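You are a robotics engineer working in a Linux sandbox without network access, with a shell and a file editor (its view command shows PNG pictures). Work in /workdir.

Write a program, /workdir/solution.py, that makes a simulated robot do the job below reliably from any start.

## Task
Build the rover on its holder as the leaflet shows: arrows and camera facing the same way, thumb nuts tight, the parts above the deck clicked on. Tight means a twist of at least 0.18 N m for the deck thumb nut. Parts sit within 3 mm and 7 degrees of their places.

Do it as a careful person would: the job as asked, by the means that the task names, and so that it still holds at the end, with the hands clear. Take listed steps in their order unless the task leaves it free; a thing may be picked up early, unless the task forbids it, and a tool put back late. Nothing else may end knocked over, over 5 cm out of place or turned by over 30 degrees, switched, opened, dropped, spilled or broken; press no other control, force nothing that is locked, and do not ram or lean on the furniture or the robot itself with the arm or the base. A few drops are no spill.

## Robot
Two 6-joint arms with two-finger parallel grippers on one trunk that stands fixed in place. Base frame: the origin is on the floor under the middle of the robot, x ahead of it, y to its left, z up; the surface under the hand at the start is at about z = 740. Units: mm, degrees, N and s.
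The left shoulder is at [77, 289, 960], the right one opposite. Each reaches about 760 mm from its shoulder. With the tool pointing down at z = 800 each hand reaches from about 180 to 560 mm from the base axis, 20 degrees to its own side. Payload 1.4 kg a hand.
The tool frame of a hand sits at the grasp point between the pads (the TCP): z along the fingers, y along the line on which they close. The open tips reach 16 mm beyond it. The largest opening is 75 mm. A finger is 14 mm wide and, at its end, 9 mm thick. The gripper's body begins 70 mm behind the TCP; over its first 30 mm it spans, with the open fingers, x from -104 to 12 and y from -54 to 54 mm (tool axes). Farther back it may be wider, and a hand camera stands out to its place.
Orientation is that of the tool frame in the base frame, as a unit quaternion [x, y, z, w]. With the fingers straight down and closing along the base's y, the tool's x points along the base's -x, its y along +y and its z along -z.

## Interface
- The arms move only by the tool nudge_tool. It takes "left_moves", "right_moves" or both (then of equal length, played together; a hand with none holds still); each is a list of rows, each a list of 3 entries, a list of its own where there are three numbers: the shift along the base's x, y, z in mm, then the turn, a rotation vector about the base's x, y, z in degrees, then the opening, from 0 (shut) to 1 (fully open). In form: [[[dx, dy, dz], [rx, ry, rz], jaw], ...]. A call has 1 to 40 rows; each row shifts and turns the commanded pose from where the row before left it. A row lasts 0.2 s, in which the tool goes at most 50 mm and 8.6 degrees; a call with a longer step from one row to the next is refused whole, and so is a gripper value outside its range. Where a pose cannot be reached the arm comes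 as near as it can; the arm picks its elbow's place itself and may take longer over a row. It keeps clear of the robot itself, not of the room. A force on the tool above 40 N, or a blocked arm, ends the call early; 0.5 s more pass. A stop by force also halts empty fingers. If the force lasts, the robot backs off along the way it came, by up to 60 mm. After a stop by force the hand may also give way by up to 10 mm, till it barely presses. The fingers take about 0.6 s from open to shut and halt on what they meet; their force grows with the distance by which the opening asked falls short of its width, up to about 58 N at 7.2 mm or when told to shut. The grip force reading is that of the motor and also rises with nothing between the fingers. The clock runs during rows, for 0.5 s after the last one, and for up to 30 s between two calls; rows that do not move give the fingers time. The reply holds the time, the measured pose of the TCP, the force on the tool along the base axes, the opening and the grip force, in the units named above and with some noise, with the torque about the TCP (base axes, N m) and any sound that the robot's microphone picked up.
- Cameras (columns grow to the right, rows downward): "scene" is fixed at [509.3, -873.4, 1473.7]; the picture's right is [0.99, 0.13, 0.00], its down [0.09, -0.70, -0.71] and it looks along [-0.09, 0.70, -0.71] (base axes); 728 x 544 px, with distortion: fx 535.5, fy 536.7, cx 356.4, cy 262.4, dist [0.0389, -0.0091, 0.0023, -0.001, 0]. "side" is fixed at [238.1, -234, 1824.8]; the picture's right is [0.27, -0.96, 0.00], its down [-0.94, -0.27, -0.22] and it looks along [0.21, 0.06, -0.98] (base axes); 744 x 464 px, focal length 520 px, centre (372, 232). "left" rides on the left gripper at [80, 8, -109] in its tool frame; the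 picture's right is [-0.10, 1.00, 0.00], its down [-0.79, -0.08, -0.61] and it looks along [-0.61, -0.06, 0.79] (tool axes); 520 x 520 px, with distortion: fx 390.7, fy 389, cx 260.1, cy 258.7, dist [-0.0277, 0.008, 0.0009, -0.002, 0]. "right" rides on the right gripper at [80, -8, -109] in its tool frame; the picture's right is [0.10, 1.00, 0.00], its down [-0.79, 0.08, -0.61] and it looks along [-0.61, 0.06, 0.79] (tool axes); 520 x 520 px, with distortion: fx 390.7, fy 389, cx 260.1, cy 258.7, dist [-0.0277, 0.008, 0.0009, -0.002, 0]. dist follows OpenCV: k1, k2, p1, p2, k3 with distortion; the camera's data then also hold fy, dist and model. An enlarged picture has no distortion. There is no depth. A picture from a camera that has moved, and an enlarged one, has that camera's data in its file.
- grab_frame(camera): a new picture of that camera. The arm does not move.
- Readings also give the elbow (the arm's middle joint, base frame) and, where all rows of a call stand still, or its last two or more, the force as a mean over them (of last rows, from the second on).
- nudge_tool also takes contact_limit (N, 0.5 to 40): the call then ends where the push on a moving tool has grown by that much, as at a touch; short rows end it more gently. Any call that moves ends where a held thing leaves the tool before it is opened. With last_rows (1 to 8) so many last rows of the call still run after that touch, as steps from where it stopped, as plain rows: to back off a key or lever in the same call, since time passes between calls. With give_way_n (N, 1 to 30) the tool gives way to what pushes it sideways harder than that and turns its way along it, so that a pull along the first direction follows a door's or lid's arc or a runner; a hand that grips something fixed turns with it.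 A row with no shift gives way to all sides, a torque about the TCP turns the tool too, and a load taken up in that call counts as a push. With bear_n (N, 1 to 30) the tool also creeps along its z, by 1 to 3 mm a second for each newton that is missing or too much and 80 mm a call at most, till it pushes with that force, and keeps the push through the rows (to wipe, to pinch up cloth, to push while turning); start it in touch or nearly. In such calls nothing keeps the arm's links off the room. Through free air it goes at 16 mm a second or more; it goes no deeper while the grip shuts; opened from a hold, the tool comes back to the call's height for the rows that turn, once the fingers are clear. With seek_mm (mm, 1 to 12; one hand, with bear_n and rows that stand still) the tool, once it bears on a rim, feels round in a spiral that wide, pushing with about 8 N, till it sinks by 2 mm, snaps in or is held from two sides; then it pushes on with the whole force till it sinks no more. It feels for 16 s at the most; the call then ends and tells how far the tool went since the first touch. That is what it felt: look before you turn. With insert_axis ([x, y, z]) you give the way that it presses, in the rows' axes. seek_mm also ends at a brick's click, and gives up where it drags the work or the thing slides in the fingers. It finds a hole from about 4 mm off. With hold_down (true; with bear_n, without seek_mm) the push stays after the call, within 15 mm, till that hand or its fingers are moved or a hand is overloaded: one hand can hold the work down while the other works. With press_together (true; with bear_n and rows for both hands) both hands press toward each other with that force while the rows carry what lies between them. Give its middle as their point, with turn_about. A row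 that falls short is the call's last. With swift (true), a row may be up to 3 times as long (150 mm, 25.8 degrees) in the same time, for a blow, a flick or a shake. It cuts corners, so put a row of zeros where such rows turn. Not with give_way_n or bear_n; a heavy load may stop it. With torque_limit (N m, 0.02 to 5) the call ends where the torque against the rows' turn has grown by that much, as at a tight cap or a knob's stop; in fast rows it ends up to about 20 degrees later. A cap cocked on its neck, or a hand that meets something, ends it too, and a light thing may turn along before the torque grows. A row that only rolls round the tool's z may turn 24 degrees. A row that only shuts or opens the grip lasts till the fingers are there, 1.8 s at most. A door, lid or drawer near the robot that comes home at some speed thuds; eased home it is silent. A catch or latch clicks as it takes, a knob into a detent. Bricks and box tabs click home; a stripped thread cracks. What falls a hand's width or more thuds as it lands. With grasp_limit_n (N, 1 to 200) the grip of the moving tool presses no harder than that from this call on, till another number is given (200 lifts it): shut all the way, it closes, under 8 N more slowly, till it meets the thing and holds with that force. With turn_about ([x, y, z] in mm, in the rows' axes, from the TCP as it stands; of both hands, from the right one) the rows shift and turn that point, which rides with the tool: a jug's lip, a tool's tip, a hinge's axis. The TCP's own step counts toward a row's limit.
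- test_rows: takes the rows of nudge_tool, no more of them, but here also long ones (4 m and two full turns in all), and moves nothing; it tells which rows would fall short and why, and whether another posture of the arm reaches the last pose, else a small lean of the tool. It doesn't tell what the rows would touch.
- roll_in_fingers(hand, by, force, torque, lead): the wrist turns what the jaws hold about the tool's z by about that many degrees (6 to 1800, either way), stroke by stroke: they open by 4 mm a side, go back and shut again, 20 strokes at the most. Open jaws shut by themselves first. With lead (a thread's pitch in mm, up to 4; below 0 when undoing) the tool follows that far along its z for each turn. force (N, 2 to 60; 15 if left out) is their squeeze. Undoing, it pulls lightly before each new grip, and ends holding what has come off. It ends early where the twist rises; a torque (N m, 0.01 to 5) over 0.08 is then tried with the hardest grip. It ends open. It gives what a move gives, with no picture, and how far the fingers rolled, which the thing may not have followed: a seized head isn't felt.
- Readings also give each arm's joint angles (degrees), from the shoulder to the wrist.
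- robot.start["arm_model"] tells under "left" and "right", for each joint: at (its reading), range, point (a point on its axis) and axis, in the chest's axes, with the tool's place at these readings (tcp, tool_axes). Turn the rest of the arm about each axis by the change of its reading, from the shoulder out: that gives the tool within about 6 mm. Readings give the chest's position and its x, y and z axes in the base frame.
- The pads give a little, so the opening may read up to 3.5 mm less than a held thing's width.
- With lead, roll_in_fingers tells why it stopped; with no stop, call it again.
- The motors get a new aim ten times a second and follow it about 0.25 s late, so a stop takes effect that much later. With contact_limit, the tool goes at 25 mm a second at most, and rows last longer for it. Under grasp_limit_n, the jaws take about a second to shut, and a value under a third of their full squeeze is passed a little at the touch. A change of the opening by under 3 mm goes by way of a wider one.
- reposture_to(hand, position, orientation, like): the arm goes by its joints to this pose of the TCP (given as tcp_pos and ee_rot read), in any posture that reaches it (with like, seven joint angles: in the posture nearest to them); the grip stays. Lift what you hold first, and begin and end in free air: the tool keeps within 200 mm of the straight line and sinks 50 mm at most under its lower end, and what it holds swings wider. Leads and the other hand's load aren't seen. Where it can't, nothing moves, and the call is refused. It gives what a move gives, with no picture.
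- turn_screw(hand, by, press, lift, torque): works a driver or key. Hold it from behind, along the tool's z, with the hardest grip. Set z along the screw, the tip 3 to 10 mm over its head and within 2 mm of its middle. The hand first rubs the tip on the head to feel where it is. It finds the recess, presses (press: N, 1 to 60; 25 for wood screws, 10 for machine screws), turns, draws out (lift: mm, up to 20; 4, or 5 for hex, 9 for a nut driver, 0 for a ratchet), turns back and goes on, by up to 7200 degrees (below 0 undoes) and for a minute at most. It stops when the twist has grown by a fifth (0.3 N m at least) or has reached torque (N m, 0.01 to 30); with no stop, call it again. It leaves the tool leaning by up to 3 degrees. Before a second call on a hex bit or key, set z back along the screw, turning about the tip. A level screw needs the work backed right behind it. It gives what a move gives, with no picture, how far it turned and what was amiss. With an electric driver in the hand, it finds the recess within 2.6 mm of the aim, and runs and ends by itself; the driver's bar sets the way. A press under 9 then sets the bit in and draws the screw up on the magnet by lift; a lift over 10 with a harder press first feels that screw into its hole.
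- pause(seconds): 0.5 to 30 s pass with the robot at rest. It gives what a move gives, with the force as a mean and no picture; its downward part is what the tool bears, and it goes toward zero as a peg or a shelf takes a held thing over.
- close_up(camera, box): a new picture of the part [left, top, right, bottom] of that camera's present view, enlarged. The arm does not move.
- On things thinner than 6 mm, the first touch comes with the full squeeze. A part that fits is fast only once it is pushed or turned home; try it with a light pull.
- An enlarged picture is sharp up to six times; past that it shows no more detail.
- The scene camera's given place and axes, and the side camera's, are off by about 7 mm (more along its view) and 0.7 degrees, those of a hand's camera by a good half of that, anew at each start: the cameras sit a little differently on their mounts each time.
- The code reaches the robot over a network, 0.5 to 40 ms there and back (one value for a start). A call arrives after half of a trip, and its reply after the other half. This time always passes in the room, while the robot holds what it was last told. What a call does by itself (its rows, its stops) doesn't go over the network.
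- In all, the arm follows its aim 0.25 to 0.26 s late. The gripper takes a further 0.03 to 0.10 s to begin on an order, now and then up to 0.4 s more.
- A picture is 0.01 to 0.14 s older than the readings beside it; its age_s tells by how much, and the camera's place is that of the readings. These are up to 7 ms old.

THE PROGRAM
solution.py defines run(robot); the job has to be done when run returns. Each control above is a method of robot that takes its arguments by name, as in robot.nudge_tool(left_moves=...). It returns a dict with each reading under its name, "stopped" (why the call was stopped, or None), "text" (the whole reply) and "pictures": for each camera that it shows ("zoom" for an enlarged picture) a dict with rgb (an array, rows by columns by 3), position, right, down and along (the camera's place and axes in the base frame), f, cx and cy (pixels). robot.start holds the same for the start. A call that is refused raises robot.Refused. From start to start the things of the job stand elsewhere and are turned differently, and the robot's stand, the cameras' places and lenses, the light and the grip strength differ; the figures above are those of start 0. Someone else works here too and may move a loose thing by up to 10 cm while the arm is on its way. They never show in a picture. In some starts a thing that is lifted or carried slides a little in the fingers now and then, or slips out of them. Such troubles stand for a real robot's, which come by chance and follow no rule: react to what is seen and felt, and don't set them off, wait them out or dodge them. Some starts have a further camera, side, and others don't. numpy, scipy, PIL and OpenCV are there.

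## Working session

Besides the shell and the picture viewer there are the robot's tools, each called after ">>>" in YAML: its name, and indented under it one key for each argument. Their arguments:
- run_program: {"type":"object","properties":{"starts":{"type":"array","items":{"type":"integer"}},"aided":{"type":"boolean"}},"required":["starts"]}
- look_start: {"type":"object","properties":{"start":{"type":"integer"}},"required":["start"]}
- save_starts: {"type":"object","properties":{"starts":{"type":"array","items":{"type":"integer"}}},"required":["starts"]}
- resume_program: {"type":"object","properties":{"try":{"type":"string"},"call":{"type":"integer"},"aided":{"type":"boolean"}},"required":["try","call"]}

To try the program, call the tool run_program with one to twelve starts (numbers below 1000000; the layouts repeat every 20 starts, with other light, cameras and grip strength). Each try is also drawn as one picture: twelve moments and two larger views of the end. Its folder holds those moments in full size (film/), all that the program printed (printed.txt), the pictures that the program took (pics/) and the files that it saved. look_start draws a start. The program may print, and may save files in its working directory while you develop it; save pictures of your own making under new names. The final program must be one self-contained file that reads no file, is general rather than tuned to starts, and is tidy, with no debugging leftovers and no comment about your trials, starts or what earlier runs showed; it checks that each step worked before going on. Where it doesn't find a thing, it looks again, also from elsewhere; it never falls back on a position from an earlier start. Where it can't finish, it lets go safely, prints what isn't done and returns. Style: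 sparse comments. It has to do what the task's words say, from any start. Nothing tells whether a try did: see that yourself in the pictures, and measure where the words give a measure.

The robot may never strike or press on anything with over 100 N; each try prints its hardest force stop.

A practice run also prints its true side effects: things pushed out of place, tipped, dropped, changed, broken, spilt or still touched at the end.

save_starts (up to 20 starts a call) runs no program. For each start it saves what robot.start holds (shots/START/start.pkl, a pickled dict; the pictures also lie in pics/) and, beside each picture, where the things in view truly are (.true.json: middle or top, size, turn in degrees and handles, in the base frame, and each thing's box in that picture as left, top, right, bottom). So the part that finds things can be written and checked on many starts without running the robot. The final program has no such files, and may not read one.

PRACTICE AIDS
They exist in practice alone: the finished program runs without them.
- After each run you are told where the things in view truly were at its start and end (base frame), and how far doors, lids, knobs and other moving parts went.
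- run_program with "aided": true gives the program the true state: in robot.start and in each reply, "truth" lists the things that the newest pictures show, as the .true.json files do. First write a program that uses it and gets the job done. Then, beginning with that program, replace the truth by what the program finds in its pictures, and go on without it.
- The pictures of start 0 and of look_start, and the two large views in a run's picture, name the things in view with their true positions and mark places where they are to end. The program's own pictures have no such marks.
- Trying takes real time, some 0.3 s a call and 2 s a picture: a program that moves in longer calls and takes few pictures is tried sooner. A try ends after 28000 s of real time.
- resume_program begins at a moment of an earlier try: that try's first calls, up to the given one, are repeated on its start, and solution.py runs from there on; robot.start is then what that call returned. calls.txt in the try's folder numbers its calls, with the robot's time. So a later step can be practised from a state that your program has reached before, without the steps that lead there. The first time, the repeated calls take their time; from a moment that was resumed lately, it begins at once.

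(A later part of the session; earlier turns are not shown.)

>>> run_program:
  starts: [1,2,5,9,11,12]

```text
start 1: the program ran to its end; ended at 1262 s after 572 calls; force stops 0; side effects: none; picture: runs/033_start1/film.png
truly, at the start (base frame, mm): wheel drive middle [471.0, 313.0, 762.0], turned 142.0 degrees; wheel drive middle [505.0, 175.0, 762.0], turned -18.0 degrees; wheel drive middle [625.0, 325.0, 762.0], turned 27.0 degrees; battery pack middle [402.0, 150.0, 752.0], turned -96.0 degrees; deck spacer middle [381.0, 301.0, 760.0], turned 57.0 degrees; deck spacer middle [321.0, -143.0, 760.0], turned 103.0 degrees; deck spacer middle [456.0, 93.0, 760.0], turned -100.0 degrees; rover deck middle [425.0, -425.0, 754.0], turned -84.0 degrees; deck thumb nut middle [512.0, 20.0, 747.0], turned -69.0 degrees; deck thumb nut middle [339.0, 24.0, 747.0], turned -2.0 degrees; deck thumb nut middle [697.0, -167.0, 747.0], turned -17.0 degrees; driver board middle [614.0, -277.0, 749.0], turned 63.0 degrees; camera mast middle [605.0, -375.0, 787.0], turned -7.0 degrees; mast camera middle [726.0, -422.0, 763.0], turned -168.0 degrees; stop button middle [532.0, -590.0, 755.0], turned 27.0 degrees; rover chassis middle [450.0, -130.0, 793.0], turned -90.0 degrees
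truly, at the end (base frame, mm): wheel drive middle [404.0, -58.0, 782.0], turned 120.0 degrees; wheel drive middle [417.0, -209.0, 782.0], turned -120.0 degrees; wheel drive middle [540.0, -122.0, 782.0], turned 0.0 degrees; battery pack middle [450.0, -129.0, 782.0], turned -90.0 degrees; deck spacer middle [498.0, -55.0, 790.0], turned -136.0 degrees; deck spacer middle [366.0, -129.0, 790.0], turned -114.0 degrees; deck spacer middle [496.0, -205.0, 790.0], turned -123.0 degrees; rover deck middle [449.0, -130.0, 823.0], turned -90.0 degrees; deck thumb nut middle [578.0, -3.0, 747.0], turned -69.0 degrees; deck thumb nut middle [367.0, -129.0, 822.0], turned -11.0 degrees; deck thumb nut middle [697.0, -167.0, 747.0], turned -17.0 degrees; driver board middle [614.0, -277.0, 749.0], turned 63.0 degrees; camera mast middle [605.0, -375.0, 787.0], turned -7.0 degrees; mast camera middle [726.0, -422.0, 763.0], turned -168.0 degrees; stop button middle [532.0, -590.0, 755.0], turned 27.0 degrees; rover chassis middle [450.0, -130.0, 793.0], turned -90.0 degrees
UNFINISHED a thumb nut lies where no hand can take it
calls 572 cpu 135

start 2: the program ran to its end; ended at 1195 s after 648 calls; force stops 0; side effects: none; picture: runs/033_start2/film.png
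truly, at the start (base frame, mm): wheel drive middle [512.0, 142.0, 762.0], turned 122.0 degrees; wheel drive middle [671.0, 217.0, 762.0], turned 17.0 degrees; wheel drive middle [528.0, 253.0, 762.0], turned 96.0 degrees; battery pack middle [415.0, 70.0, 752.0], turned -79.0 degrees; deck spacer middle [413.0, 224.0, 760.0], turned 170.0 degrees; deck spacer middle [515.0, 325.0, 760.0], turned 53.0 degrees; deck spacer middle [429.0, 315.0, 760.0], turned -57.0 degrees; rover deck middle [433.0, -439.0, 754.0], turned -21.0 degrees; deck thumb nut middle [360.0, -21.0, 747.0], turned -150.0 degrees; deck thumb nut middle [349.0, 43.0, 747.0], turned 104.0 degrees; deck thumb nut middle [510.0, 18.0, 747.0], turned 11.0 degrees; driver board middle [600.0, -33.0, 749.0], turned -153.0 degrees; camera mast middle [727.0, -415.0, 787.0], turned -103.0 degrees; mast camera middle [658.0, -315.0, 763.0], turned 120.0 degrees; stop button middle [648.0, -427.0, 755.0], turned -54.0 degrees; rover chassis middle [450.0, -130.0, 793.0], turned -90.0 degrees
truly, at the end (base frame, mm): wheel drive middle [512.0, 142.0, 762.0], turned 122.0 degrees; wheel drive middle [671.0, 217.0, 762.0], turned 17.0 degrees; wheel drive middle [528.0, 253.0, 762.0], turned 96.0 degrees; battery pack middle [562.0, -295.0, 752.0], turned 0.0 degrees; deck spacer middle [413.0, 224.0, 760.0], turned 170.0 degrees; deck spacer middle [515.0, 325.0, 760.0], turned 53.0 degrees; deck spacer middle [429.0, 315.0, 760.0], turned -57.0 degrees; rover deck middle [415.0, -516.0, 754.0], turned -20.0 degrees; deck thumb nut middle [360.0, -21.0, 747.0], turned -150.0 degrees; deck thumb nut middle [349.0, 43.0, 747.0], turned 104.0 degrees; deck thumb nut middle [510.0, 18.0, 747.0], turned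 11.0 degrees; driver board middle [600.0, -33.0, 749.0], turned -153.0 degrees; camera mast middle [727.0, -415.0, 787.0], turned -103.0 degrees; mast camera middle [658.0, -315.0, 763.0], turned 120.0 degrees; stop button middle [648.0, -427.0, 755.0], turned -54.0 degrees; rover chassis middle [450.0, -130.0, 793.0], turned -90.0 degrees
UNFINISHED the battery could not be fitted
calls 648 cpu 146

start 5: the program ran to its end; ended at 908 s after 480 calls; force stops 0; side effects: none; picture: runs/033_start5/film.png
truly, at the start (base frame, mm): wheel drive middle [509.0, 196.0, 762.0], turned -112.0 degrees; wheel drive middle [664.0, 162.0, 771.0], turned 36.0 degrees; wheel drive middle [656.0, -51.0, 762.0], turned -17.0 degrees; battery pack middle [562.0, 338.0, 752.0], turned 17.0 degrees; deck spacer middle [432.0, 220.0, 760.0], turned -177.0 degrees; deck spacer middle [325.0, -131.0, 760.0], turned 73.0 degrees; deck spacer middle [533.0, 98.0, 760.0], turned -173.0 degrees; rover deck middle [389.0, -399.0, 754.0], turned 13.0 degrees; deck thumb nut middle [329.0, 109.0, 747.0], turned 103.0 degrees; deck thumb nut middle [380.0, 158.0, 747.0], turned -91.0 degrees; deck thumb nut middle [423.0, 362.0, 747.0], turned 104.0 degrees; driver board middle [601.0, -251.0, 749.0], turned 72.0 degrees; camera mast middle [613.0, -410.0, 787.0], turned 1.0 degrees; mast camera middle [565.0, -443.0, 763.0], turned 85.0 degrees; stop button middle [516.0, -557.0, 755.0], turned 165.0 degrees; rover chassis middle [450.0, -130.0, 793.0], turned -90.0 degrees
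truly, at the end (base frame, mm): wheel drive middle [403.0, -59.0, 782.0], turned 120.0 degrees; wheel drive middle [418.0, -209.0, 782.0], turned -120.0 degrees; wheel drive middle [541.0, -122.0, 782.0], turned 0.0 degrees; battery pack middle [450.0, -130.0, 782.0], turned -90.0 degrees; deck spacer middle [498.0, -55.0, 790.0], turned -139.0 degrees; deck spacer middle [366.0, -130.0, 790.0], turned -151.0 degrees; deck spacer middle [562.0, -297.0, 747.0], turned 115.0 degrees; rover deck middle [389.0, -399.0, 754.0], turned 13.0 degrees; deck thumb nut middle [329.0, 109.0, 747.0], turned 103.0 degrees; deck thumb nut middle [380.0, 158.0, 747.0], turned -91.0 degrees; deck thumb nut middle [423.0, 362.0, 747.0], turned 104.0 degrees; driver board middle [601.0, -251.0, 749.0], turned 72.0 degrees; camera mast middle [613.0, -410.0, 787.0], turned 1.0 degrees; mast camera middle [565.0, -443.0, 763.0], turned 85.0 degrees; stop button middle [516.0, -557.0, 755.0], turned 165.0 degrees; rover chassis middle [450.0, -130.0, 793.0], turned -90.0 degrees
UNFINISHED a spacer lies where no hand can take it
calls 480 cpu 127

start 9: the program ran to its end; ended at 800 s after 434 calls; force stops 1, the hardest at 40 N; side effects: none; picture: runs/033_start9/film.png
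truly, at the start (base frame, mm): wheel drive middle [438.0, 381.0, 762.0], turned 151.0 degrees; wheel drive middle [539.0, 375.0, 762.0], turned 63.0 degrees; wheel drive middle [647.0, 140.0, 772.0], turned 3.0 degrees; battery pack middle [422.0, 175.0, 752.0], turned -109.0 degrees; deck spacer middle [420.0, 51.0, 760.0], turned 30.0 degrees; deck spacer middle [562.0, 181.0, 760.0], turned -33.0 degrees; deck spacer middle [382.0, 97.0, 760.0], turned 64.0 degrees; rover deck middle [441.0, -372.0, 754.0], turned 2.0 degrees; deck thumb nut middle [434.0, -5.0, 747.0], turned 69.0 degrees; deck thumb nut middle [339.0, 245.0, 747.0], turned -159.0 degrees; deck thumb nut middle [509.0, 91.0, 747.0], turned -59.0 degrees; driver board middle [548.0, -3.0, 749.0], turned 179.0 degrees; camera mast middle [644.0, -429.0, 787.0], turned -178.0 degrees; mast camera middle [617.0, -264.0, 763.0], turned -6.0 degrees; stop button middle [640.0, -543.0, 755.0], turned -25.0 degrees; rover chassis middle [450.0, -130.0, 793.0], turned -90.0 degrees
truly, at the end (base frame, mm): wheel drive middle [404.0, -59.0, 782.0], turned 120.0 degrees; wheel drive middle [419.0, -209.0, 782.0], turned -119.0 degrees; wheel drive middle [438.0, 172.0, 762.0], turned 31.0 degrees; battery pack middle [450.0, -130.0, 782.0], turned -90.0 degrees; deck spacer middle [420.0, 51.0, 760.0], turned 30.0 degrees; deck spacer middle [562.0, 181.0, 760.0], turned -33.0 degrees; deck spacer middle [382.0, 97.0, 760.0], turned 64.0 degrees; rover deck middle [441.0, -372.0, 754.0], turned 2.0 degrees; deck thumb nut middle [434.0, -5.0, 747.0], turned 69.0 degrees; deck thumb nut middle [339.0, 245.0, 747.0], turned -159.0 degrees; deck thumb nut middle [509.0, 91.0, 747.0], turned -59.0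 degrees; driver board middle [548.0, -3.0, 749.0], turned 179.0 degrees; camera mast middle [644.0, -429.0, 787.0], turned -178.0 degrees; mast camera middle [617.0, -264.0, 763.0], turned -6.0 degrees; stop button middle [640.0, -543.0, 755.0], turned -25.0 degrees; wheel rest middle [641.0, 102.0, 750.0], turned -87.0 degrees
UNFINISHED the wheel drive could not be fitted
calls 434 cpu 131

start 11: the program ran to its end; ended at 1246 s after 551 calls; force stops 0; side effects: none; picture: runs/033_start11/film.png
truly, at the start (base frame, mm): wheel drive middle [421.0, 324.0, 762.0], turned 13.0 degrees; wheel drive middle [668.0, 193.0, 762.0], turned -1.0 degrees; wheel drive middle [506.0, 79.0, 762.0], turned -51.0 degrees; battery pack middle [352.0, 228.0, 752.0], turned 5.0 degrees; deck spacer middle [351.0, 144.0, 760.0], turned -30.0 degrees; deck spacer middle [422.0, 23.0, 760.0], turned -113.0 degrees; deck spacer middle [533.0, 209.0, 760.0], turned -71.0 degrees; rover deck middle [435.0, -394.0, 754.0], turned -100.0 degrees; deck thumb nut middle [398.0, 170.0, 747.0], turned 55.0 degrees; deck thumb nut middle [361.0, -3.0, 747.0], turned 33.0 degrees; deck thumb nut middle [534.0, 285.0, 747.0], turned -35.0 degrees; driver board middle [354.0, -163.0, 749.0], turned -162.0 degrees; camera mast middle [699.0, -430.0, 787.0], turned -115.0 degrees; mast camera middle [633.0, -166.0, 763.0], turned -34.0 degrees; stop button middle [640.0, -229.0, 755.0], turned -17.0 degrees; rover chassis middle [450.0, -130.0, 793.0], turned -90.0 degrees
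truly, at the end (base frame, mm): wheel drive middle [404.0, -58.0, 782.0], turned 120.0 degrees; wheel drive middle [417.0, -209.0, 782.0], turned -120.0 degrees; wheel drive middle [541.0, -122.0, 782.0], turned -1.0 degrees; battery pack middle [450.0, -130.0, 782.0], turned 89.0 degrees; deck spacer middle [497.0, -206.0, 790.0], turned 67.0 degrees; deck spacer middle [367.0, -129.0, 790.0], turned 35.0 degrees; deck spacer middle [498.0, -55.0, 790.0], turned -12.0 degrees; rover deck middle [449.0, -129.0, 823.0], turned -90.0 degrees; deck thumb nut middle [476.0, -181.0, 822.0], turned 34.0 degrees; deck thumb nut middle [367.0, -130.0, 822.0], turned -7.0 degrees; deck thumb nut middle [450.0, -174.0, 822.0], turned -155.0 degrees; driver board middle [354.0, -163.0, 749.0], turned -162.0 degrees; camera mast middle [699.0, -430.0, 787.0], turned -115.0 degrees; mast camera middle [633.0, -166.0, 763.0], turned -34.0 degrees; stop button middle [640.0, -229.0, 755.0], turned -17.0 degrees; rover chassis middle [450.0, -130.0, 793.0], turned -90.0 degrees
UNFINISHED a thumb nut lies where no hand can take it
calls 551 cpu 161

start 12: the program ran to its end; ended at 794 s after 389 calls; force stops 0; side effects: none; picture: runs/033_start12/film.png
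truly, at the start (base frame, mm): wheel drive middle [450.0, 225.0, 762.0], turned -8.0 degrees; wheel drive middle [599.0, 141.0, 772.0], turned -176.0 degrees; wheel drive middle [605.0, 56.0, 772.0], turned -176.0 degrees; battery pack middle [471.0, 89.0, 752.0], turned -180.0 degrees; deck spacer middle [585.0, -229.0, 760.0], turned -5.0 degrees; deck spacer middle [682.0, 169.0, 760.0], turned 132.0 degrees; deck spacer middle [534.0, 50.0, 760.0], turned 155.0 degrees; rover deck middle [487.0, -379.0, 754.0], turned -10.0 degrees; deck thumb nut middle [397.0, 45.0, 747.0], turned -26.0 degrees; deck thumb nut middle [407.0, 305.0, 747.0], turned -142.0 degrees; deck thumb nut middle [334.0, 113.0, 747.0], turned -151.0 degrees; driver board middle [569.0, -82.0, 749.0], turned 26.0 degrees; camera mast middle [351.0, -538.0, 787.0], turned 27.0 degrees; mast camera middle [709.0, -394.0, 763.0], turned -53.0 degrees; stop button middle [454.0, -596.0, 755.0], turned -128.0 degrees; rover chassis middle [450.0, -130.0, 793.0], turned -90.0 degrees
truly, at the end (base frame, mm): wheel drive middle [541.0, -122.0, 782.0], turned 0.0 degrees; wheel drive middle [403.0, -59.0, 782.0], turned 119.0 degrees; wheel drive middle [417.0, -209.0, 782.0], turned -121.0 degrees; battery pack middle [450.0, -130.0, 782.0], turned -90.0 degrees; deck spacer middle [366.0, -129.0, 790.0], turned 173.0 degrees; deck spacer middle [682.0, 169.0, 760.0], turned 132.0 degrees; deck spacer middle [572.0, 23.0, 747.0], turned -108.0 degrees; rover deck middle [487.0, -379.0, 754.0], turned -10.0 degrees; deck thumb nut middle [397.0, 45.0, 747.0], turned -26.0 degrees; deck thumb nut middle [407.0, 305.0, 747.0], turned -142.0 degrees; deck thumb nut middle [334.0, 113.0, 747.0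], turned -151.0 degrees; driver board middle [569.0, -82.0, 749.0], turned 26.0 degrees; camera mast middle [351.0, -538.0, 787.0], turned 27.0 degrees; mast camera middle [709.0, -394.0, 763.0], turned -53.0 degrees; stop button middle [454.0, -596.0, 755.0], turned -128.0 degrees; rover leaflet middle [808.0, -98.0, 873.0], turned -90.0 degrees
UNFINISHED the spacer could not be fitted
calls 389 cpu 217
```

```bash
cd /workdir && grep -v -e refit -e noticed runs/033_start1/say.txt | cut -c1-150 | head -330
```

```text
56 == battery [404.1 153.2 751.0] right seat 0 1.31 22.60 22.50 122.30
61 at grasp [1.8 -0.3 10.7 -0.1 -0.6 0.0] 0.91 0.94
63 at grasp [0.6 0.2 0.4 0.0 -0.1 0.1] 0.92 0.93
64 closed -0.60
67 hold [3.1 -0.0 1.8 0.0 -0.2 -0.2] 0.83 0.91 0.99
67 base [4.1 1.9 1.4 0.1 0.1 0.2] 0.58 0.59
68    at [3.1 -1.0 8.0 -0.6 -0.2 -0.4]
69    at [-0.9 0.3 28.4 0.1 0.1 0.1]
70 hold [3.1 -0.1 1.9 0.0 -0.2 -0.1] 0.82 0.91 0.99
70 base [2.9 2.0 0.8 0.1 0.1 -0.0] 0.57 0.57
71    at [2.6 1.8 7.6 -0.4 -0.5 -0.1]
72    at [-0.3 0.1 29.0 0.1 0.1 -0.0]
73 hold [3.1 -0.1 1.8 0.0 -0.2 -0.1] 0.81 0.91 0.99
73 base [3.5 2.0 0.7 0.1 0.1 0.0] 0.58 0.56
74    at [1.8 -0.4 1.6 -0.4 -0.1 -0.2]
76 hold [3.2 -0.1 1.5 -0.3 -0.6 -0.1] 0.74 0.86 0.99
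76 base [4.4 1.8 1.0 0.1 0.2 0.1] 0.56 0.56
76 seated [-0.5 0.4 1.2 -0.2 -0.3 -0.4]
79 == wheel drive [480.2 311.7 760.3] left seat 1 0.51 12.61 7.50 195.30
84 at grasp [-2.8 1.1 10.6 0.1 -0.1 -0.1] 0.88 0.97
86 at grasp [0.4 0.5 -0.4 0.2 0.0 -0.1] 0.86 0.97
87 closed -1.10
90 hold [0.5 0.1 -0.7 -0.0 0.0 -0.2] 0.85 0.96 0.99
90 base [-0.5 0.0 0.1 -0.0 0.0 0.0] 0.66 0.41
91    at [-1.7 1.4 7.9 0.1 -0.0 -0.0]
92    at [-1.2 2.5 26.5 0.6 0.2 0.1]
93 hold [0.5 0.1 -0.7 -0.1 0.1 -0.2] 0.86 0.97 0.99
93 base [0.1 0.4 0.4 0.0 0.0 0.0] 0.70 0.32
94    at [-0.3 0.9 0.7 0.0 -0.0 0.2]
96 hold [0.6 0.1 -1.1 -0.2 -0.2 -0.2] 0.81 0.94 0.98
96 base [-1.3 0.3 0.5 0.1 0.1 -0.2] 0.65 0.29
96 seated [0.6 -0.3 0.7 -0.1 -0.3 0.5]
99 == wheel drive [503.0 174.3 760.7] left seat None 1.96 18.80 19.34 232.50
103 at grasp [3.2 -2.3 13.4 -0.1 -0.3 0.2] 0.87 0.82
105 at grasp [1.7 -2.6 1.9 1.0 0.2 1.0] 0.82 0.78
107 at grasp [1.4 -2.9 1.7 1.1 0.1 0.7] 0.83 0.78
109 at grasp [-2.7 -0.7 -1.4 0.0 -0.3 0.9] 0.84 0.76
110 closed -0.60
113 hold [-2.7 -0.3 -1.1 -0.2 -1.1 0.8] 0.85 0.77 0.78
114    at [3.6 -0.7 0.9 1.1 -0.3 -0.1]
117 == wheel drive [387.6 175.3 762.0] right seat 0 0.87 19.34 0.00 260.80
122 at grasp [-7.1 3.6 -0.4 -1.9 -2.4 0.6] 0.82 0.76
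124 at grasp [-0.4 0.7 0.4 0.0 -0.1 0.5] 0.80 0.77
125 closed -0.80
128 hold [-0.3 -0.2 0.1 -0.5 -0.0 -0.1] 0.75 0.69 0.84
130 hold [-0.3 -0.1 0.4 -0.4 -0.4 0.0] 0.80 0.76 0.84
131    at [-1.0 3.6 -0.8 0.6 -0.1 0.3]
134 == wheel drive [383.0 179.6 762.0] right seat 0 0.87 19.34 0.00 296.60
138 at grasp [4.7 -1.3 13.0 0.3 -0.2 0.0] 0.79 0.81
140 at grasp [-3.9 -1.4 -4.4 -0.0 -0.8 0.9] 0.85 0.80
142 at grasp [0.1 -0.8 -1.8 0.2 -0.2 1.1] 0.85 0.80
143 closed -0.50
146 hold [0.4 -0.3 -2.0 -0.3 -0.4 1.2] 0.74 0.68 0.83
148 hold [0.6 -0.2 -1.5 -0.1 -1.3 1.3] 0.81 0.77 0.82
149    at [1.3 1.6 -0.3 -0.1 0.2 -0.0]
152 == wheel drive [361.3 129.6 762.0] right seat 2 0.57 11.84 7.50 326.20
156 at grasp [-1.1 1.4 13.2 -0.6 -0.0 0.3] 0.89 0.97
158 at grasp [1.0 2.4 2.7 -0.6 -0.0 0.1] 0.90 0.97
160 at grasp [0.4 1.7 2.3 -0.5 -0.0 0.0] 0.88 0.97
161 closed -0.90
164 hold [0.5 -0.2 2.2 -0.5 0.1 0.4] 0.77 0.96 0.99
164 base [0.1 -1.2 0.7 -0.1 0.1 -0.1] 0.66 0.35
165    at [2.0 -0.3 6.9 -0.1 0.3 -0.2]
166    at [-0.3 -0.0 30.1 0.2 -0.0 -0.1]
167 hold [0.5 -0.2 2.2 -0.5 0.1 0.4] 0.76 0.97 0.99
167 base [1.0 -1.8 0.5 0.0 0.2 0.0] 0.63 0.37
168    at [1.2 0.6 1.1 -0.5 -0.1 -0.1]
170 hold [0.7 -0.1 1.7 -0.5 -0.1 0.2] 0.77 0.96 0.99
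170 base [0.5 -1.9 0.4 -0.0 0.2 0.1] 0.59 0.29
170 seated [0.5 -0.1 1.1 -0.5 0.0 0.1]
173 == wheel drive [637.1 317.1 762.1] left seat None 2.10 19.86 19.34 362.80
178 at grasp [1.8 -2.3 9.3 0.1 -0.3 0.2] 0.88 0.85
180 at grasp [1.9 -2.9 1.2 0.8 0.1 1.2] 0.87 0.83
182 at grasp [-1.1 -1.2 -0.4 -0.2 -0.2 -0.1] 0.87 0.81
183 closed -0.90
186 hold [-1.2 -0.2 0.2 -0.3 -1.0 0.1] 0.82 0.77 0.79
187    at [4.7 -1.2 1.1 0.8 -0.6 0.4]
190 == wheel drive [388.7 174.8 762.0] right seat 0 0.87 19.34 0.00 393.00
195 at grasp [-2.6 1.1 2.1 -1.4 -1.8 0.2] 0.80 0.76
197 at grasp [0.5 0.4 4.0 0.5 0.0 1.4] 0.79 0.78
199 at grasp [1.6 -1.0 2.3 0.3 0.1 0.7] 0.80 0.77
200 closed 6.30
202 == wheel drive [384.3 176.1 761.3] right seat 0 1.57 19.37 0.00 414.10
206 at grasp [-5.5 3.0 -0.7 -1.7 -2.2 0.3] 0.80 0.75
208 at grasp [0.6 -1.1 2.6 0.7 -0.3 0.8] 0.80 0.76
210 at grasp [0.3 -1.0 2.4 0.5 -0.2 0.3] 0.80 0.76
211 closed -0.20
214 hold [0.6 -0.6 1.6 0.1 -0.2 2.1] 0.70 0.74 0.90
216 hold [0.5 -0.3 2.0 0.1 -0.5 2.5] 0.73 0.79 0.90
217    at [0.1 1.3 -0.5 0.3 0.0 -0.0]
220 == wheel drive [360.1 129.3 762.0] right seat 0 0.87 19.34 0.00 444.70
224 at grasp [0.7 -0.7 13.6 -0.0 -0.4 0.6] 0.84 0.81
226 at grasp [-3.5 0.0 0.0 -0.8 -0.8 0.2] 0.84 0.78
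228 at grasp [-2.0 -0.7 0.6 -0.1 -0.3 0.3] 0.80 0.78
229 closed -0.90
232 hold [-1.9 -0.2 0.2 -0.4 -0.2 0.3] 0.75 0.66 0.82
232 base [-3.0 2.8 1.5 0.1 -0.1 -0.0] 0.58 0.40
233    at [3.8 0.8 21.7 1.6 0.7 -0.0]
234    at [17.9 5.2 30.1 3.5 1.2 0.0]
236 hold [-1.6 -0.2 0.3 -0.7 -1.6 0.2] 0.71 0.64 0.82
238 hold [-1.5 -0.1 0.8 -0.5 -2.6 0.3] 0.77 0.77 0.82
239    at [1.2 2.6 -0.3 0.5 -0.6 0.3]
242 == wheel drive [385.2 178.6 762.0] right seat 0 0.87 19.34 0.00 485.50
246 at grasp [-1.1 -1.9 9.9 0.3 -0.9 0.0] 0.85 0.83
248 at grasp [-0.8 -0.8 0.8 0.0 -0.2 0.2] 0.85 0.83
249 closed -0.90
252 hold [-0.6 -0.2 0.3 -0.4 -0.4 0.1] 0.71 0.67 0.84
254 hold [-0.7 -0.1 0.2 -0.3 -0.1 0.2] 0.76 0.79 0.84
255    at [-1.8 1.1 -0.5 -0.1 -0.3 0.3]
258 == wheel drive [382.2 177.1 762.0] right seat 0 0.87 19.34 0.00 513.80
262 at grasp [3.0 -1.3 11.7 -0.3 -0.4 0.1] 0.84 0.79
264 at grasp [-0.7 -2.3 -0.1 -0.0 -0.3 0.9] 0.81 0.76
266 at grasp [-0.5 -1.4 1.2 0.0 -0.0 0.1] 0.81 0.77
267 closed -0.60
270 hold [-0.3 -0.2 1.1 -0.4 -0.3 0.5] 0.77 0.71 0.85
272 hold [-0.5 -0.2 1.1 -0.3 -0.0 0.5] 0.76 0.79 0.85
273    at [-2.0 2.6 -0.8 -0.0 0.1 0.3]
276 == wheel drive [382.0 178.6 762.0] right seat 0 0.87 19.34 0.00 543.70
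280 at grasp [3.5 -3.0 10.6 -0.2 -0.8 0.2] 0.81 0.78
282 at grasp [-2.7 -0.9 0.0 0.0 -0.5 0.3] 0.78 0.78
284 at grasp [-2.2 -0.7 0.0 0.0 -0.5 0.2] 0.78 0.78
285 closed -1.00
288 hold [-2.0 -0.2 -0.4 -0.4 -0.4 0.2] 0.63 0.60 0.88
288 base [-2.8 1.2 1.2 0.2 0.0 0.2] 0.62 0.39
289    at [0.2 0.2 2.5 0.3 0.2 0.1]
291 hold [-1.2 -0.3 -1.0 -0.6 -0.5 0.1] 0.70 0.57 0.84
291 base [-2.9 1.3 0.2 0.3 -0.1 0.2] 0.66 0.33
291 seated [-0.4 -1.2 0.7 0.0 0.4 0.4]
294 == spacer [308.5 -135.3 757.0] right seat 0 0.21 0.35 0.00 570.50
298 at grasp [1.6 -0.5 14.0 -0.3 -0.2 0.2] 0.89 0.91
300 at grasp [1.5 -0.5 1.2 -0.4 -0.0 0.2] 0.89 0.90
301 closed -1.70
304 hold [1.0 0.1 1.7 0.2 0.5 0.0] 0.95 0.96 0.86
304 base [-0.7 1.2 0.7 -0.1 -0.2 -0.1] 0.64 0.60
305    at [-0.1 0.9 51.0 0.2 0.1 0.1]
306    at [-1.6 -0.3 78.7 0.3 -0.3 0.0]
307 hold [1.1 0.0 1.5 0.1 0.4 0.0] 0.92 0.95 0.86
307 base [0.2 1.1 0.7 -0.1 -0.3 -0.0] 0.62 0.57
308    at [0.1 1.7 51.0 -0.1 0.2 0.4]
309    at [-1.0 -0.9 77.1 0.4 -0.3 0.0]
310 hold [1.0 0.1 1.7 0.2 0.3 -0.0] 0.96 0.95 0.86
310 base [-0.2 1.0 0.9 -0.1 -0.2 -0.1] 0.63 0.57
311    at [-0.2 1.3 50.8 0.1 0.0 0.3]
312    at [-1.0 -0.5 76.8 0.3 -0.3 0.0]
313 hold [1.0 0.1 1.7 0.2 0.3 -0.0] 0.95 0.95 0.86
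313 base [-0.3 1.2 0.8 -0.1 -0.2 -0.2] 0.63 0.59
314    at [0.5 -0.3 47.8 -0.2 0.0 -0.0]
315    at [0.3 -0.2 31.9 0.0 -0.1 -0.0]
316    at [-0.8 0.8 -0.9 -0.0 -0.3 0.1]
318 hold [2.2 0.1 0.5 0.4 2.6 -0.0] 0.87 0.81 0.75
318 base [-1.5 0.2 1.1 -0.2 -0.1 0.0] 0.65 0.30
318 seated [1.8 -1.0 -1.6 -1.6 -2.0 -0.1]
321 == spacer [452.0 93.9 757.9] right seat 1 0.30 8.46 7.50 625.30
325 at grasp [2.3 7.3 -6.2 -2.3 -0.1 0.3] 0.97 1.00
327 at grasp [-0.4 0.5 1.7 -0.1 0.2 0.7] 0.94 1.00
328 closed -1.30
331 hold [-0.9 0.1 2.5 0.4 0.7 0.0] 0.93 0.95 0.91
331 base [1.5 -0.5 2.7 -0.2 -0.1 -0.3] 0.56 0.36
332    at [-0.6 -1.9 45.8 0.0 0.2 0.4]
333    at [0.6 -0.3 33.4 0.2 -0.1 0.3]
334    at [1.4 -0.1 0.8 0.4 -0.2 0.2]
336 hold [0.4 -0.0 0.9 0.1 1.7 0.0] 0.74 0.54 0.67
336 base [1.4 -0.6 2.2 0.1 0.0 -0.7] 0.60 0.27
336 seated [0.3 0.2 -1.6 0.9 -0.2 0.8]
339 == spacer [388.1 303.5 758.9] left seat 2 0.95 21.73 22.50 656.60
344 at grasp [3.1 0.2 10.9 -0.4 0.6 0.0] 0.87 0.99
346 at grasp [-1.4 2.4 -1.2 -0.2 0.4 0.2] 0.91 0.97
348 at grasp [1.0 -0.4 0.1 -0.0 -0.3 0.2] 0.86 0.98
349 closed -1.80
352 hold [3.2 0.1 -2.5 0.2 -1.4 -0.1] 0.83 0.94 0.90
354 hold [2.5 -0.1 -1.5 0.0 -1.9 0.0] 0.88 0.95 0.91
355    at [-0.5 1.5 -2.0 -0.1 -0.1 0.2]
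358 == spacer [455.5 57.5 760.0] right seat 2 0.21 0.00 0.00 689.10
363 at grasp [1.9 0.2 8.7 0.1 0.2 0.4] 0.94 1.00
365 at grasp [0.7 -4.8 -11.7 0.9 0.2 0.2] 0.96 1.00
367 at grasp [-0.7 0.9 4.7 -0.6 -0.2 0.4] 0.95 1.00
369 at grasp [-0.1 -1.1 1.1 -0.4 -0.2 0.1] 0.92 1.00
370 closed -1.50
373 hold [-0.3 0.1 1.6 -0.2 -0.1 -0.0] 0.99 0.96 0.84
373 base [0.0 -1.1 1.4 -0.1 -0.1 -0.0] 0.56 0.57
374    at [-3.2 -0.2 49.7 0.4 -1.2 0.0]
375    at [1.0 -1.0 78.5 0.2 -0.2 -0.1]
376 hold [-0.3 0.1 1.6 -0.2 -0.1 -0.0] 0.97 0.96 0.84
376 base [-0.2 -0.4 1.1 -0.1 -0.1 -0.0] 0.56 0.57
377    at [-1.9 -1.4 49.9 0.3 -0.7 0.2]
378    at [2.0 -0.5 79.5 -0.2 0.0 -0.1]
379 hold [-0.3 0.1 1.5 -0.2 -0.0 -0.0] 0.94 0.96 0.84
379 base [-0.7 -0.7 1.2 -0.2 -0.1 -0.1] 0.57 0.59
380    at [-1.2 -1.2 45.7 0.1 -0.8 0.1]
381    at [-0.2 -0.6 31.6 0.2 -0.2 0.1]
382    at [-0.5 -0.7 -1.7 -0.1 -0.2 0.1]
384 hold [0.9 0.1 0.3 0.2 2.6 0.0] 0.77 0.86 0.72
384 base [-0.2 -0.5 0.2 -0.1 0.0 -0.0] 0.58 0.30
384 seated [1.3 0.2 -2.0 -1.1 -2.8 0.1]
387 == deck [399.6 -430.3 756.0] right seat 0 0.35 0.79 0.00 745.40
389 base [-0.4 1.1 0.7 -0.1 -0.2 -0.1] 0.65 0.54
393 at grasp [-1.0 1.4 14.1 -0.1 -0.2 0.2] 0.75 0.99
395 at grasp [-0.4 0.8 -0.5 -0.2 -0.1 0.2] 0.77 1.00
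396 closed -0.80
399 hold [-0.4 -0.1 -0.7 -0.1 -0.0 0.2] 0.80 1.00 0.69
400    at [2.1 -0.4 14.0 0.2 0.0 0.2]
401    at [-1.6 -0.5 35.8 -0.4 -0.2 -0.1]
402 hold [-0.4 -0.1 -0.7 -0.1 -0.0 0.1] 0.80 1.00 0.69
403    at [1.7 -1.0 13.8 0.2 0.2 0.1]
404    at [-2.3 -0.8 34.8 -0.6 -0.3 0.1]
405 hold [-0.4 -0.1 -0.7 -0.1 0.0 0.1] 0.80 1.00 0.69
406    at [2.6 -1.5 13.9 0.4 0.2 0.1]
407    at [-0.6 0.5 35.7 -0.4 -0.2 0.2]
408 hold [-0.4 -0.1 -0.7 -0.0 0.1 0.1] 0.80 1.00 0.69
409    at [0.8 -1.8 13.9 0.2 0.2 0.3]
410    at [0.3 -0.2 35.5 -0.5 -0.2 0.0]
411 hold [-0.5 -0.1 -0.7 -0.0 0.1 0.0] 0.80 1.00 0.69
412    at [1.2 -1.6 13.5 0.1 0.2 0.3]
413    at [-0.8 -0.5 35.9 -0.4 -0.1 -0.1]
414 hold [-0.7 -0.1 4.5 0.0 0.8 -0.1] 0.81 1.00 0.70
415    at [1.5 -3.0 6.3 0.2 0.2 0.2]
416    at [0.2 -0.2 1.1 0.2 0.1 0.2]
418 hold [-0.7 -0.1 4.4 0.2 0.9 -0.1] 0.80 1.00 0.70
418 seated [-0.4 0.3 0.8 0.1 -0.1 0.4]
421 == thumb nut [335.5 32.5 742.2] right seat 0 1.24 1.11 0.00 801.40
425 at grasp [-1.6 -0.1 10.2 -0.2 -1.0 0.5] 0.98 0.98
427 at grasp [-1.3 0.4 -1.0 -0.2 -0.4 0.3] 0.97 0.98
428 closed -1.70
431 hold [-2.9 0.2 1.2 -0.1 -1.0 -0.0] 0.93 0.98 0.94
431 base [-1.8 0.9 2.0 -0.1 -0.1 0.2] 0.57 0.44
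432    at [1.1 -0.7 4.3 -0.2 -0.4 0.3]
435 pull 6.30 
438    at [-0.9 -0.8 33.7 0.2 -0.0 0.0]
440 hold [-2.8 0.2 1.2 -0.3 -1.2 0.0] 0.93 0.98 0.94
440 base [-1.4 1.5 1.8 -0.1 -0.2 0.2] 0.56 0.43
441    at [-0.2 -2.0 4.2 -0.1 -0.3 0.3]
444 pull 7.04 
447    at [-1.6 -0.4 33.1 0.2 -0.5 0.3]
449 hold [-2.9 0.2 1.2 -0.2 -1.2 -0.0] 0.93 0.98 0.94
449 base [-1.8 1.1 2.0 -0.1 -0.1 0.3] 0.56 0.43
450    at [-0.3 0.6 4.4 -0.1 -0.3 0.7]
453 pull 8.02 
456    at [-0.1 -2.1 32.8 0.2 -0.5 -0.1]
458 hold [-3.0 0.2 1.4 -0.1 -1.2 -0.0] 0.94 0.98 0.94
458 base [-1.5 1.1 1.6 -0.1 -0.2 0.2] 0.56 0.46
459    at [0.1 -0.6 4.7 -0.4 -0.5 0.4]
462 pull 5.48 
465    at [-1.0 -2.5 32.0 0.1 -0.6 0.3]
467 hold [-2.9 0.2 1.2 -0.2 -1.3 -0.0] 0.93 0.98 0.94
467 base [-1.7 1.2 2.0 -0.1 -0.1 0.3] 0.58 0.43
468    at [0.6 0.7 4.2 -0.2 -0.6 0.8]
471 pull 5.53 
474    at [-2.5 -1.4 32.7 0.2 -0.6 0.3]
476 hold [-2.8 0.2 1.1 -0.3 -1.3 0.0] 0.93 0.98 0.94
476 base [-1.2 1.3 1.9 -0.1 -0.2 0.3] 0.57 0.44
477    at [-0.3 0.7 4.5 -0.1 -0.4 0.6]
480 pull 6.46 
483    at [-0.7 -1.1 33.2 0.1 -0.4 0.3]
485 hold [-2.9 0.1 1.2 -0.2 -1.1 0.0] 0.93 0.98 0.94
485 base [-1.7 1.4 2.0 -0.1 -0.1 0.2] 0.57 0.46
486    at [0.4 -1.1 4.3 -0.3 -0.6 0.3]
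489 pull 7.38 
492    at [-2.0 -1.7 32.8 0.2 -0.5 0.1]
494 hold [-2.6 0.1 1.2 -0.2 -2.2 -0.0] 0.93 0.98 0.94
494 base [-2.0 2.6 1.8 -0.1 -0.1 -0.1] 0.55 0.47
495    at [0.5 -0.9 4.7 -0.3 -0.5 0.1]
498 pull 5.93 
501    at [-1.7 -1.0 32.1 0.2 -0.5 0.1]
503 hold [-2.6 0.1 1.3 -0.1 -2.3 -0.0] 0.92 0.98 0.94
503 base [-1.6 2.2 1.9 -0.1 -0.1 -0.1] 0.54 0.48
504    at [0.0 -0.6 4.3 -0.1 -0.5 0.3]
507 pull 6.67 
510    at [-1.0 -2.6 32.6 0.1 -0.4 -0.1]
512 hold [-2.3 0.1 0.9 -0.2 -2.6 -0.0] 0.93 0.98 0.94
512 base [-1.3 2.4 1.9 -0.1 -0.2 -0.1] 0.54 0.46
513    at [0.7 -0.8 2.6 -0.2 -0.7 0.5]
516 pull 0.25 
521 regrip -1.40 0 [0.6 -2.6 1.2]
526 regrip -1.40 243 [-0.4 -2.0 0.9]
531 regrip -1.50 486 [0.5 -1.6 0.6]
536 regrip -1.70 729 [-0.7 -1.4 1.0]
541 regrip -1.60 972 [0.0 -2.1 0.6]
546 regrip -2.00 1215 [0.5 -1.7 0.5]
551 regrip -1.90 1458 [0.2 -1.7 -0.6]
556 regrip -1.80 1701 [-0.7 -1.2 -0.3]
561 regrip -2.20 1944 [-0.5 -1.4 -0.9]
562 nudge_tool TEXT stopped in row 10 (right hand): the torque grew by the amount asked; the commanded pose is now the measured one
564 tighten -56.02 3.38 [-15.0 -4.0 43.0] 25.30
567 == thumb nut [510.6 16.5 743.8] left seat None 1.42 0.46 0.00 1247.60
570 search 0.01 0.00 0.63
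570 LOST thumb nut [510.6 16.5 743.8]
572 hunt thumb nut
```

```bash
cd /workdir && grep -v -e refit -e noticed runs/033_start2/say.txt | cut -c1-120 | head -60; echo; tail -12 runs/033_start1/say.txt | cut -c1-150
```

```text
50 moving [-0.1 0.1 -0.1 -0.1 0.1 -0.1]
54 moving [-0.1 0.2 -0.4 0.1 0.1 -0.2]
56 moving [-0.1 0.1 -0.1 -0.1 0.0 -0.2]
58 moving [-0.1 0.2 -0.3 0.0 0.0 -0.2]
63 == battery [397.1 87.3 750.7] right seat 0 0.53 7.73 7.50 129.80
68 at grasp [-0.5 -1.0 10.5 -0.1 -0.0 -0.1] 0.82 0.97
70 at grasp [1.3 2.8 2.2 -1.1 0.5 -0.1] 0.83 0.96
72 at grasp [0.2 0.6 1.2 -0.5 0.1 0.1] 0.83 0.96
73 closed -0.70
76 hold [1.0 -0.2 -0.7 -0.2 0.2 0.1] 0.89 0.94 0.98
76 base [1.8 1.0 0.6 -0.2 0.1 0.1] 0.54 0.67
77    at [2.6 -1.0 9.7 -0.2 -0.4 -0.1]
78    at [-0.8 0.5 30.9 -0.0 0.1 -0.0]
79 hold [1.1 -0.2 -0.8 -0.2 0.2 0.0] 0.86 0.94 0.98
79 base [1.6 1.1 -0.3 -0.2 0.0 0.1] 0.52 0.64
80    at [2.6 -1.5 10.7 0.0 -0.5 -0.3]
81    at [-0.9 -1.0 30.4 -0.1 0.3 0.0]
82 hold [1.1 -0.2 -0.9 -0.1 0.1 0.0] 0.88 0.94 0.98
82 base [1.2 -0.3 0.1 -0.2 0.1 -0.1] 0.50 0.65
83    at [3.5 -0.6 9.9 -0.1 -0.5 -0.1]
84    at [0.4 0.6 30.6 -0.1 0.2 0.0]
85 hold [1.1 -0.2 -0.8 -0.2 0.2 0.0] 0.85 0.94 0.98
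85 base [1.2 -0.4 -0.3 -0.2 0.0 -0.1] 0.53 0.64
86    at [2.7 -0.6 10.4 0.0 -0.2 -0.2]
87    at [1.2 0.3 33.5 -0.0 -0.1 0.0]
88 hold [1.0 -0.2 -0.8 -0.1 0.3 -0.0] 0.87 0.94 0.98
88 base [1.4 -0.2 -0.0 -0.2 0.0 -0.1] 0.53 0.65
89    at [3.3 -1.7 10.2 -0.1 -0.4 -0.4]
90    at [2.3 -0.1 32.1 0.0 -0.3 -0.1]
91 hold [1.0 -0.2 -0.8 -0.1 0.3 -0.0] 0.85 0.94 0.98
91 base [1.5 -1.3 0.0 -0.2 0.1 -0.2] 0.50 0.65
92    at [2.7 -1.6 9.9 -0.1 -0.3 -0.1]
93    at [-0.4 -0.9 31.4 0.0 0.0 -0.0]
94 hold [1.0 -0.2 -0.8 -0.1 0.4 -0.0] 0.87 0.94 0.98
94 base [1.0 -0.3 0.2 -0.1 0.1 -0.1] 0.51 0.65
95    at [2.5 -0.1 10.0 -0.1 -0.4 -0.2]
96    at [0.6 -0.5 29.5 -0.0 0.0 -0.0]
97 hold [1.0 -0.2 -0.8 -0.1 0.4 -0.0] 0.87 0.94 0.98
97 base [1.5 -1.0 0.1 -0.2 0.1 -0.2] 0.53 0.66
98    at [3.4 -1.1 10.0 -0.2 -0.4 -0.3]
99    at [1.1 -0.9 31.0 0.1 -0.0 -0.2]
100 hold [1.0 -0.2 -0.8 -0.1 0.4 -0.0] 0.86 0.94 0.98
100 base [1.2 -1.1 -0.1 -0.2 0.0 -0.2] 0.53 0.64
101    at [1.4 0.3 10.2 0.0 -0.3 -0.2]
102    at [1.0 -0.7 30.2 -0.0 0.3 -0.1]
103 hold [1.1 -0.2 -0.9 -0.2 0.5 -0.0] 0.89 0.94 0.98
103 base [1.1 -0.9 0.5 -0.1 0.2 -0.2] 0.54 0.66
104    at [3.8 -1.6 9.6 0.0 -0.4 -0.3]
105    at [1.8 0.1 31.3 -0.1 -0.1 -0.1]
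106 hold [1.0 -0.2 -0.8 -0.1 0.5 -0.1] 0.85 0.94 0.98
106 base [1.6 -0.6 0.3 -0.2 0.1 -0.2] 0.50 0.64
107    at [1.5 0.7 9.7 0.1 -0.3 0.0]
108    at [1.5 -0.2 31.4 -0.1 -0.1 -0.1]
110 hold [0.3 -0.1 0.4 0.0 -0.4 0.1] 0.88 0.98 0.98
111    at [1.2 -0.0 -0.6 0.2 -0.4 -0.1]
114 == battery [553.2 -280.0 752.0] right seat 0 0.53 7.50 7.50 250.40
118 at grasp [1.4 1.8 13.7 -0.0 -0.5 -0.4] 0.86 0.98
120 at grasp [-2.2 1.2 -2.6 -0.3 -0.7 -0.5] 0.91 0.97
122 at grasp [1.2 -0.1 0.7 0.1 0.1 -0.2] 0.92 0.97
123 closed -0.80

551 regrip -1.90 1458 [0.2 -1.7 -0.6]
556 regrip -1.80 1701 [-0.7 -1.2 -0.3]
561 regrip -2.20 1944 [-0.5 -1.4 -0.9]
562 nudge_tool TEXT stopped in row 10 (right hand): the torque grew by the amount asked; the commanded pose is now the measured one
564 tighten -56.02 3.38 [-15.0 -4.0 43.0] 25.30
567 == thumb nut [510.6 16.5 743.8] left seat None 1.42 0.46 0.00 1247.60
570 refit wheel rest [0.6 5.1 1.2 0.8 -0.7 0.7] 0.69 0.81 0.24
570 refit thumb nut [-10.7 24.8 3.4 -0.0 -0.0 0.0] 0.01 0.00 0.97
570 search 0.01 0.00 0.63
570 LOST thumb nut [510.6 16.5 743.8]
572 hunt thumb nut
572 noticed thumb nut [570.9 -9.9 756.0] [0.2 -0.0 -1.0] 1.00 0.84
```

```bash
cd /workdir && grep -v -e refit -e noticed runs/033_start11/say.txt | cut -c1-120 | awk '$1>290' | grep -v -e 'at grasp' | head -130
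```

```text
296 closed -1.30
299 hold [-0.2 -1.7 0.4 0.1 0.1 -0.1] 0.68 1.00 0.67
300    at [-1.6 0.1 15.3 0.2 0.2 -0.0]
301    at [-2.6 -1.2 35.8 -0.3 0.1 -0.0]
302 hold [-0.2 -1.7 0.4 0.1 0.0 -0.1] 0.69 1.00 0.67
303    at [-1.7 -0.8 15.6 0.2 -0.0 -0.1]
304    at [-2.9 -1.8 35.7 -0.4 -0.2 0.0]
305 hold [-0.2 -1.7 0.4 0.2 -0.1 -0.1] 0.69 1.00 0.67
306    at [-1.2 0.4 4.1 -0.1 0.3 0.1]
307    at [0.4 0.2 2.5 0.1 0.3 0.1]
309 hold [-0.2 -1.6 0.3 0.2 -0.1 0.0] 0.68 1.00 0.67
309 seated [0.0 0.4 2.7 0.3 0.2 -0.0]
312 == thumb nut [345.5 -6.6 741.9] right seat 0 1.33 0.60 0.00 629.10
319 closed -1.70
322 hold [-1.0 0.3 0.4 -0.0 -1.3 -0.0] 0.89 0.98 0.94
322 base [-0.0 0.5 1.7 -0.0 -0.2 0.3] 0.63 0.41
323    at [-2.0 -0.8 6.2 0.2 0.3 -0.0]
326 pull 6.10 
329    at [-2.1 -0.5 32.0 0.2 -0.1 0.1]
331 hold [-1.0 0.3 0.3 -0.1 -1.4 -0.0] 0.91 0.98 0.94
331 base [-0.9 0.2 1.8 -0.0 -0.1 0.4] 0.58 0.44
332    at [-0.8 -0.1 6.1 0.1 0.2 -0.2]
335 pull 6.49 
338    at [-1.3 -1.8 31.8 0.1 -0.0 -0.1]
340 hold [-1.0 0.3 0.3 -0.2 -1.4 -0.0] 0.91 0.98 0.94
340 base [-0.9 0.3 1.9 0.0 -0.2 0.3] 0.59 0.44
341    at [-0.8 0.3 6.2 0.3 0.2 -0.1]
344 pull 6.71 
347    at [-1.1 -0.4 31.8 0.0 -0.0 -0.1]
349 hold [-1.0 0.3 0.3 -0.2 -1.5 0.0] 0.91 0.98 0.94
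349 base [-0.7 -0.3 1.8 0.1 -0.1 0.3] 0.57 0.45
350    at [-0.9 0.7 6.3 0.0 0.1 0.2]
353 pull 6.17 
356    at [-2.2 -0.4 32.3 0.4 -0.0 0.1]
358 hold [-0.9 0.2 0.2 -0.2 -1.5 0.0] 0.90 0.98 0.94
358 base [-0.6 -0.3 2.1 0.0 -0.2 0.3] 0.59 0.45
359    at [-1.3 1.5 6.1 -0.2 -0.2 0.1]
362 pull 6.73 
365    at [-0.4 -0.1 31.7 0.1 -0.1 -0.1]
367 hold [-0.9 0.2 0.2 -0.3 -1.6 -0.0] 0.89 0.98 0.94
367 base [-0.9 0.2 1.9 0.0 -0.1 0.3] 0.57 0.45
368    at [0.0 1.3 4.2 0.0 0.1 -0.0]
371 pull -0.97 
376 regrip -1.80 0 [0.1 0.7 2.1]
381 regrip -2.10 243 [-0.2 1.1 2.4]
386 regrip -1.70 486 [0.2 1.1 0.9]
391 regrip -2.00 729 [-0.1 1.2 1.8]
396 regrip -1.60 972 [-0.6 1.2 1.2]
401 regrip -1.70 1215 [1.0 0.3 1.9]
406 regrip -1.80 1458 [-1.2 1.3 1.0]
411 regrip -1.70 1701 [-0.6 1.4 1.5]
416 regrip -1.90 1944 [-0.4 0.8 1.3]
417 nudge_tool TEXT stopped in row 6 (right hand): the torque grew by the amount asked; the commanded pose is now the me
419 tighten -82.74 2.39 [-19.0 32.0 22.0] 25.50
420 tighten -79.52 2.12 [-5.0 18.0 25.0] 25.50
421 tighten -76.75 2.29 [-8.0 14.0 28.0] 25.50
422 tighten -74.21 2.67 [-11.0 14.0 27.0] 25.50
423 tighten -71.35 2.72 [-13.0 17.0 34.0] 25.50
424 tighten -68.80 3.06 [-10.0 24.0 37.0] 25.50
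425 tighten -65.95 3.08 [-10.0 11.0 38.0] 25.50
426 tighten -63.08 3.07 [-8.0 20.0 40.0] 25.50
427 tighten -60.58 3.42 [-1.0 13.0 46.0] 25.50
430 == thumb nut [516.2 286.4 745.1] left seat None 1.76 0.23 0.00 989.30
440 closed -1.70
443 hold [0.3 -0.0 -0.7 0.0 -1.3 0.0] 0.95 0.98 0.94
444    at [1.4 -0.6 -3.0 -0.2 -0.1 0.1]
447 == thumb nut [409.4 55.4 747.2] right seat 1 0.86 0.00 0.00 1026.30
455 closed -2.10
458 hold [0.1 0.2 -0.2 -0.2 -0.8 -0.1] 0.94 0.98 0.91
458 base [-0.1 -1.2 1.2 0.0 0.0 -0.7] 0.73 0.44
459    at [1.2 1.1 6.6 0.2 -0.2 0.0]
462 pull 6.30 
465    at [-0.9 1.5 33.1 0.2 -0.0 -0.1]
467 hold [0.1 0.2 -0.2 -0.2 -0.9 -0.0] 0.92 0.98 0.91
467 base [-0.6 -1.4 1.5 -0.1 0.1 -0.7] 0.71 0.43
468    at [1.4 1.1 6.2 0.3 -0.0 -0.0]
471 pull 0.50 
476 regrip -27.50 0 [0.9 -2.1 7.9]
476 LOST thumb nut [486.6 -204.1 820.7]
478 hunt thumb nut
480 hunt thumb nut
482 hunt thumb nut
484 hunt thumb nut
486 hunt thumb nut
488 hunt thumb nut
490 hunt thumb nut
503 hunt thumb nut
503 == thumb nut [371.6 171.2 745.2] left seat None 1.67 1.05 0.00 1144.00
510 closed -1.50
513 hold [0.3 -0.1 -0.3 -0.1 -1.7 -0.0] 0.95 0.97 0.94
514    at [1.5 0.7 -3.0 -0.1 -0.3 0.2]
517 == thumb nut [409.5 56.7 747.2] right seat 1 0.86 0.00 0.00 1173.50
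527 closed -1.40
530 hold [-2.1 0.3 2.5 -0.1 -0.1 -0.0] 0.91 0.98 0.93
530 base [0.8 0.8 1.5 0.0 -0.0 0.2] 0.69 0.45
531    at [4.5 -0.5 10.3 -0.4 -1.2 -0.1]
532    at [-0.0 1.4 34.0 -0.1 0.1 0.1]
533 hold [-2.3 0.3 3.0 -0.1 -1.3 -0.0] 0.96 0.98 0.93
533 base [-0.0 0.8 0.5 -0.0 0.1 0.2] 0.73 0.43
534    at [1.8 1.3 7.8 0.4 -0.8 -0.4]
537 pull -5.72 
542 regrip -27.50 0 [0.4 -1.1 13.5]
542 LOST thumb nut [487.1 -201.7 819.7]
544 hunt thumb nut
546 hunt thumb nut
548 hunt thumb nut
551 hunt thumb nut
```

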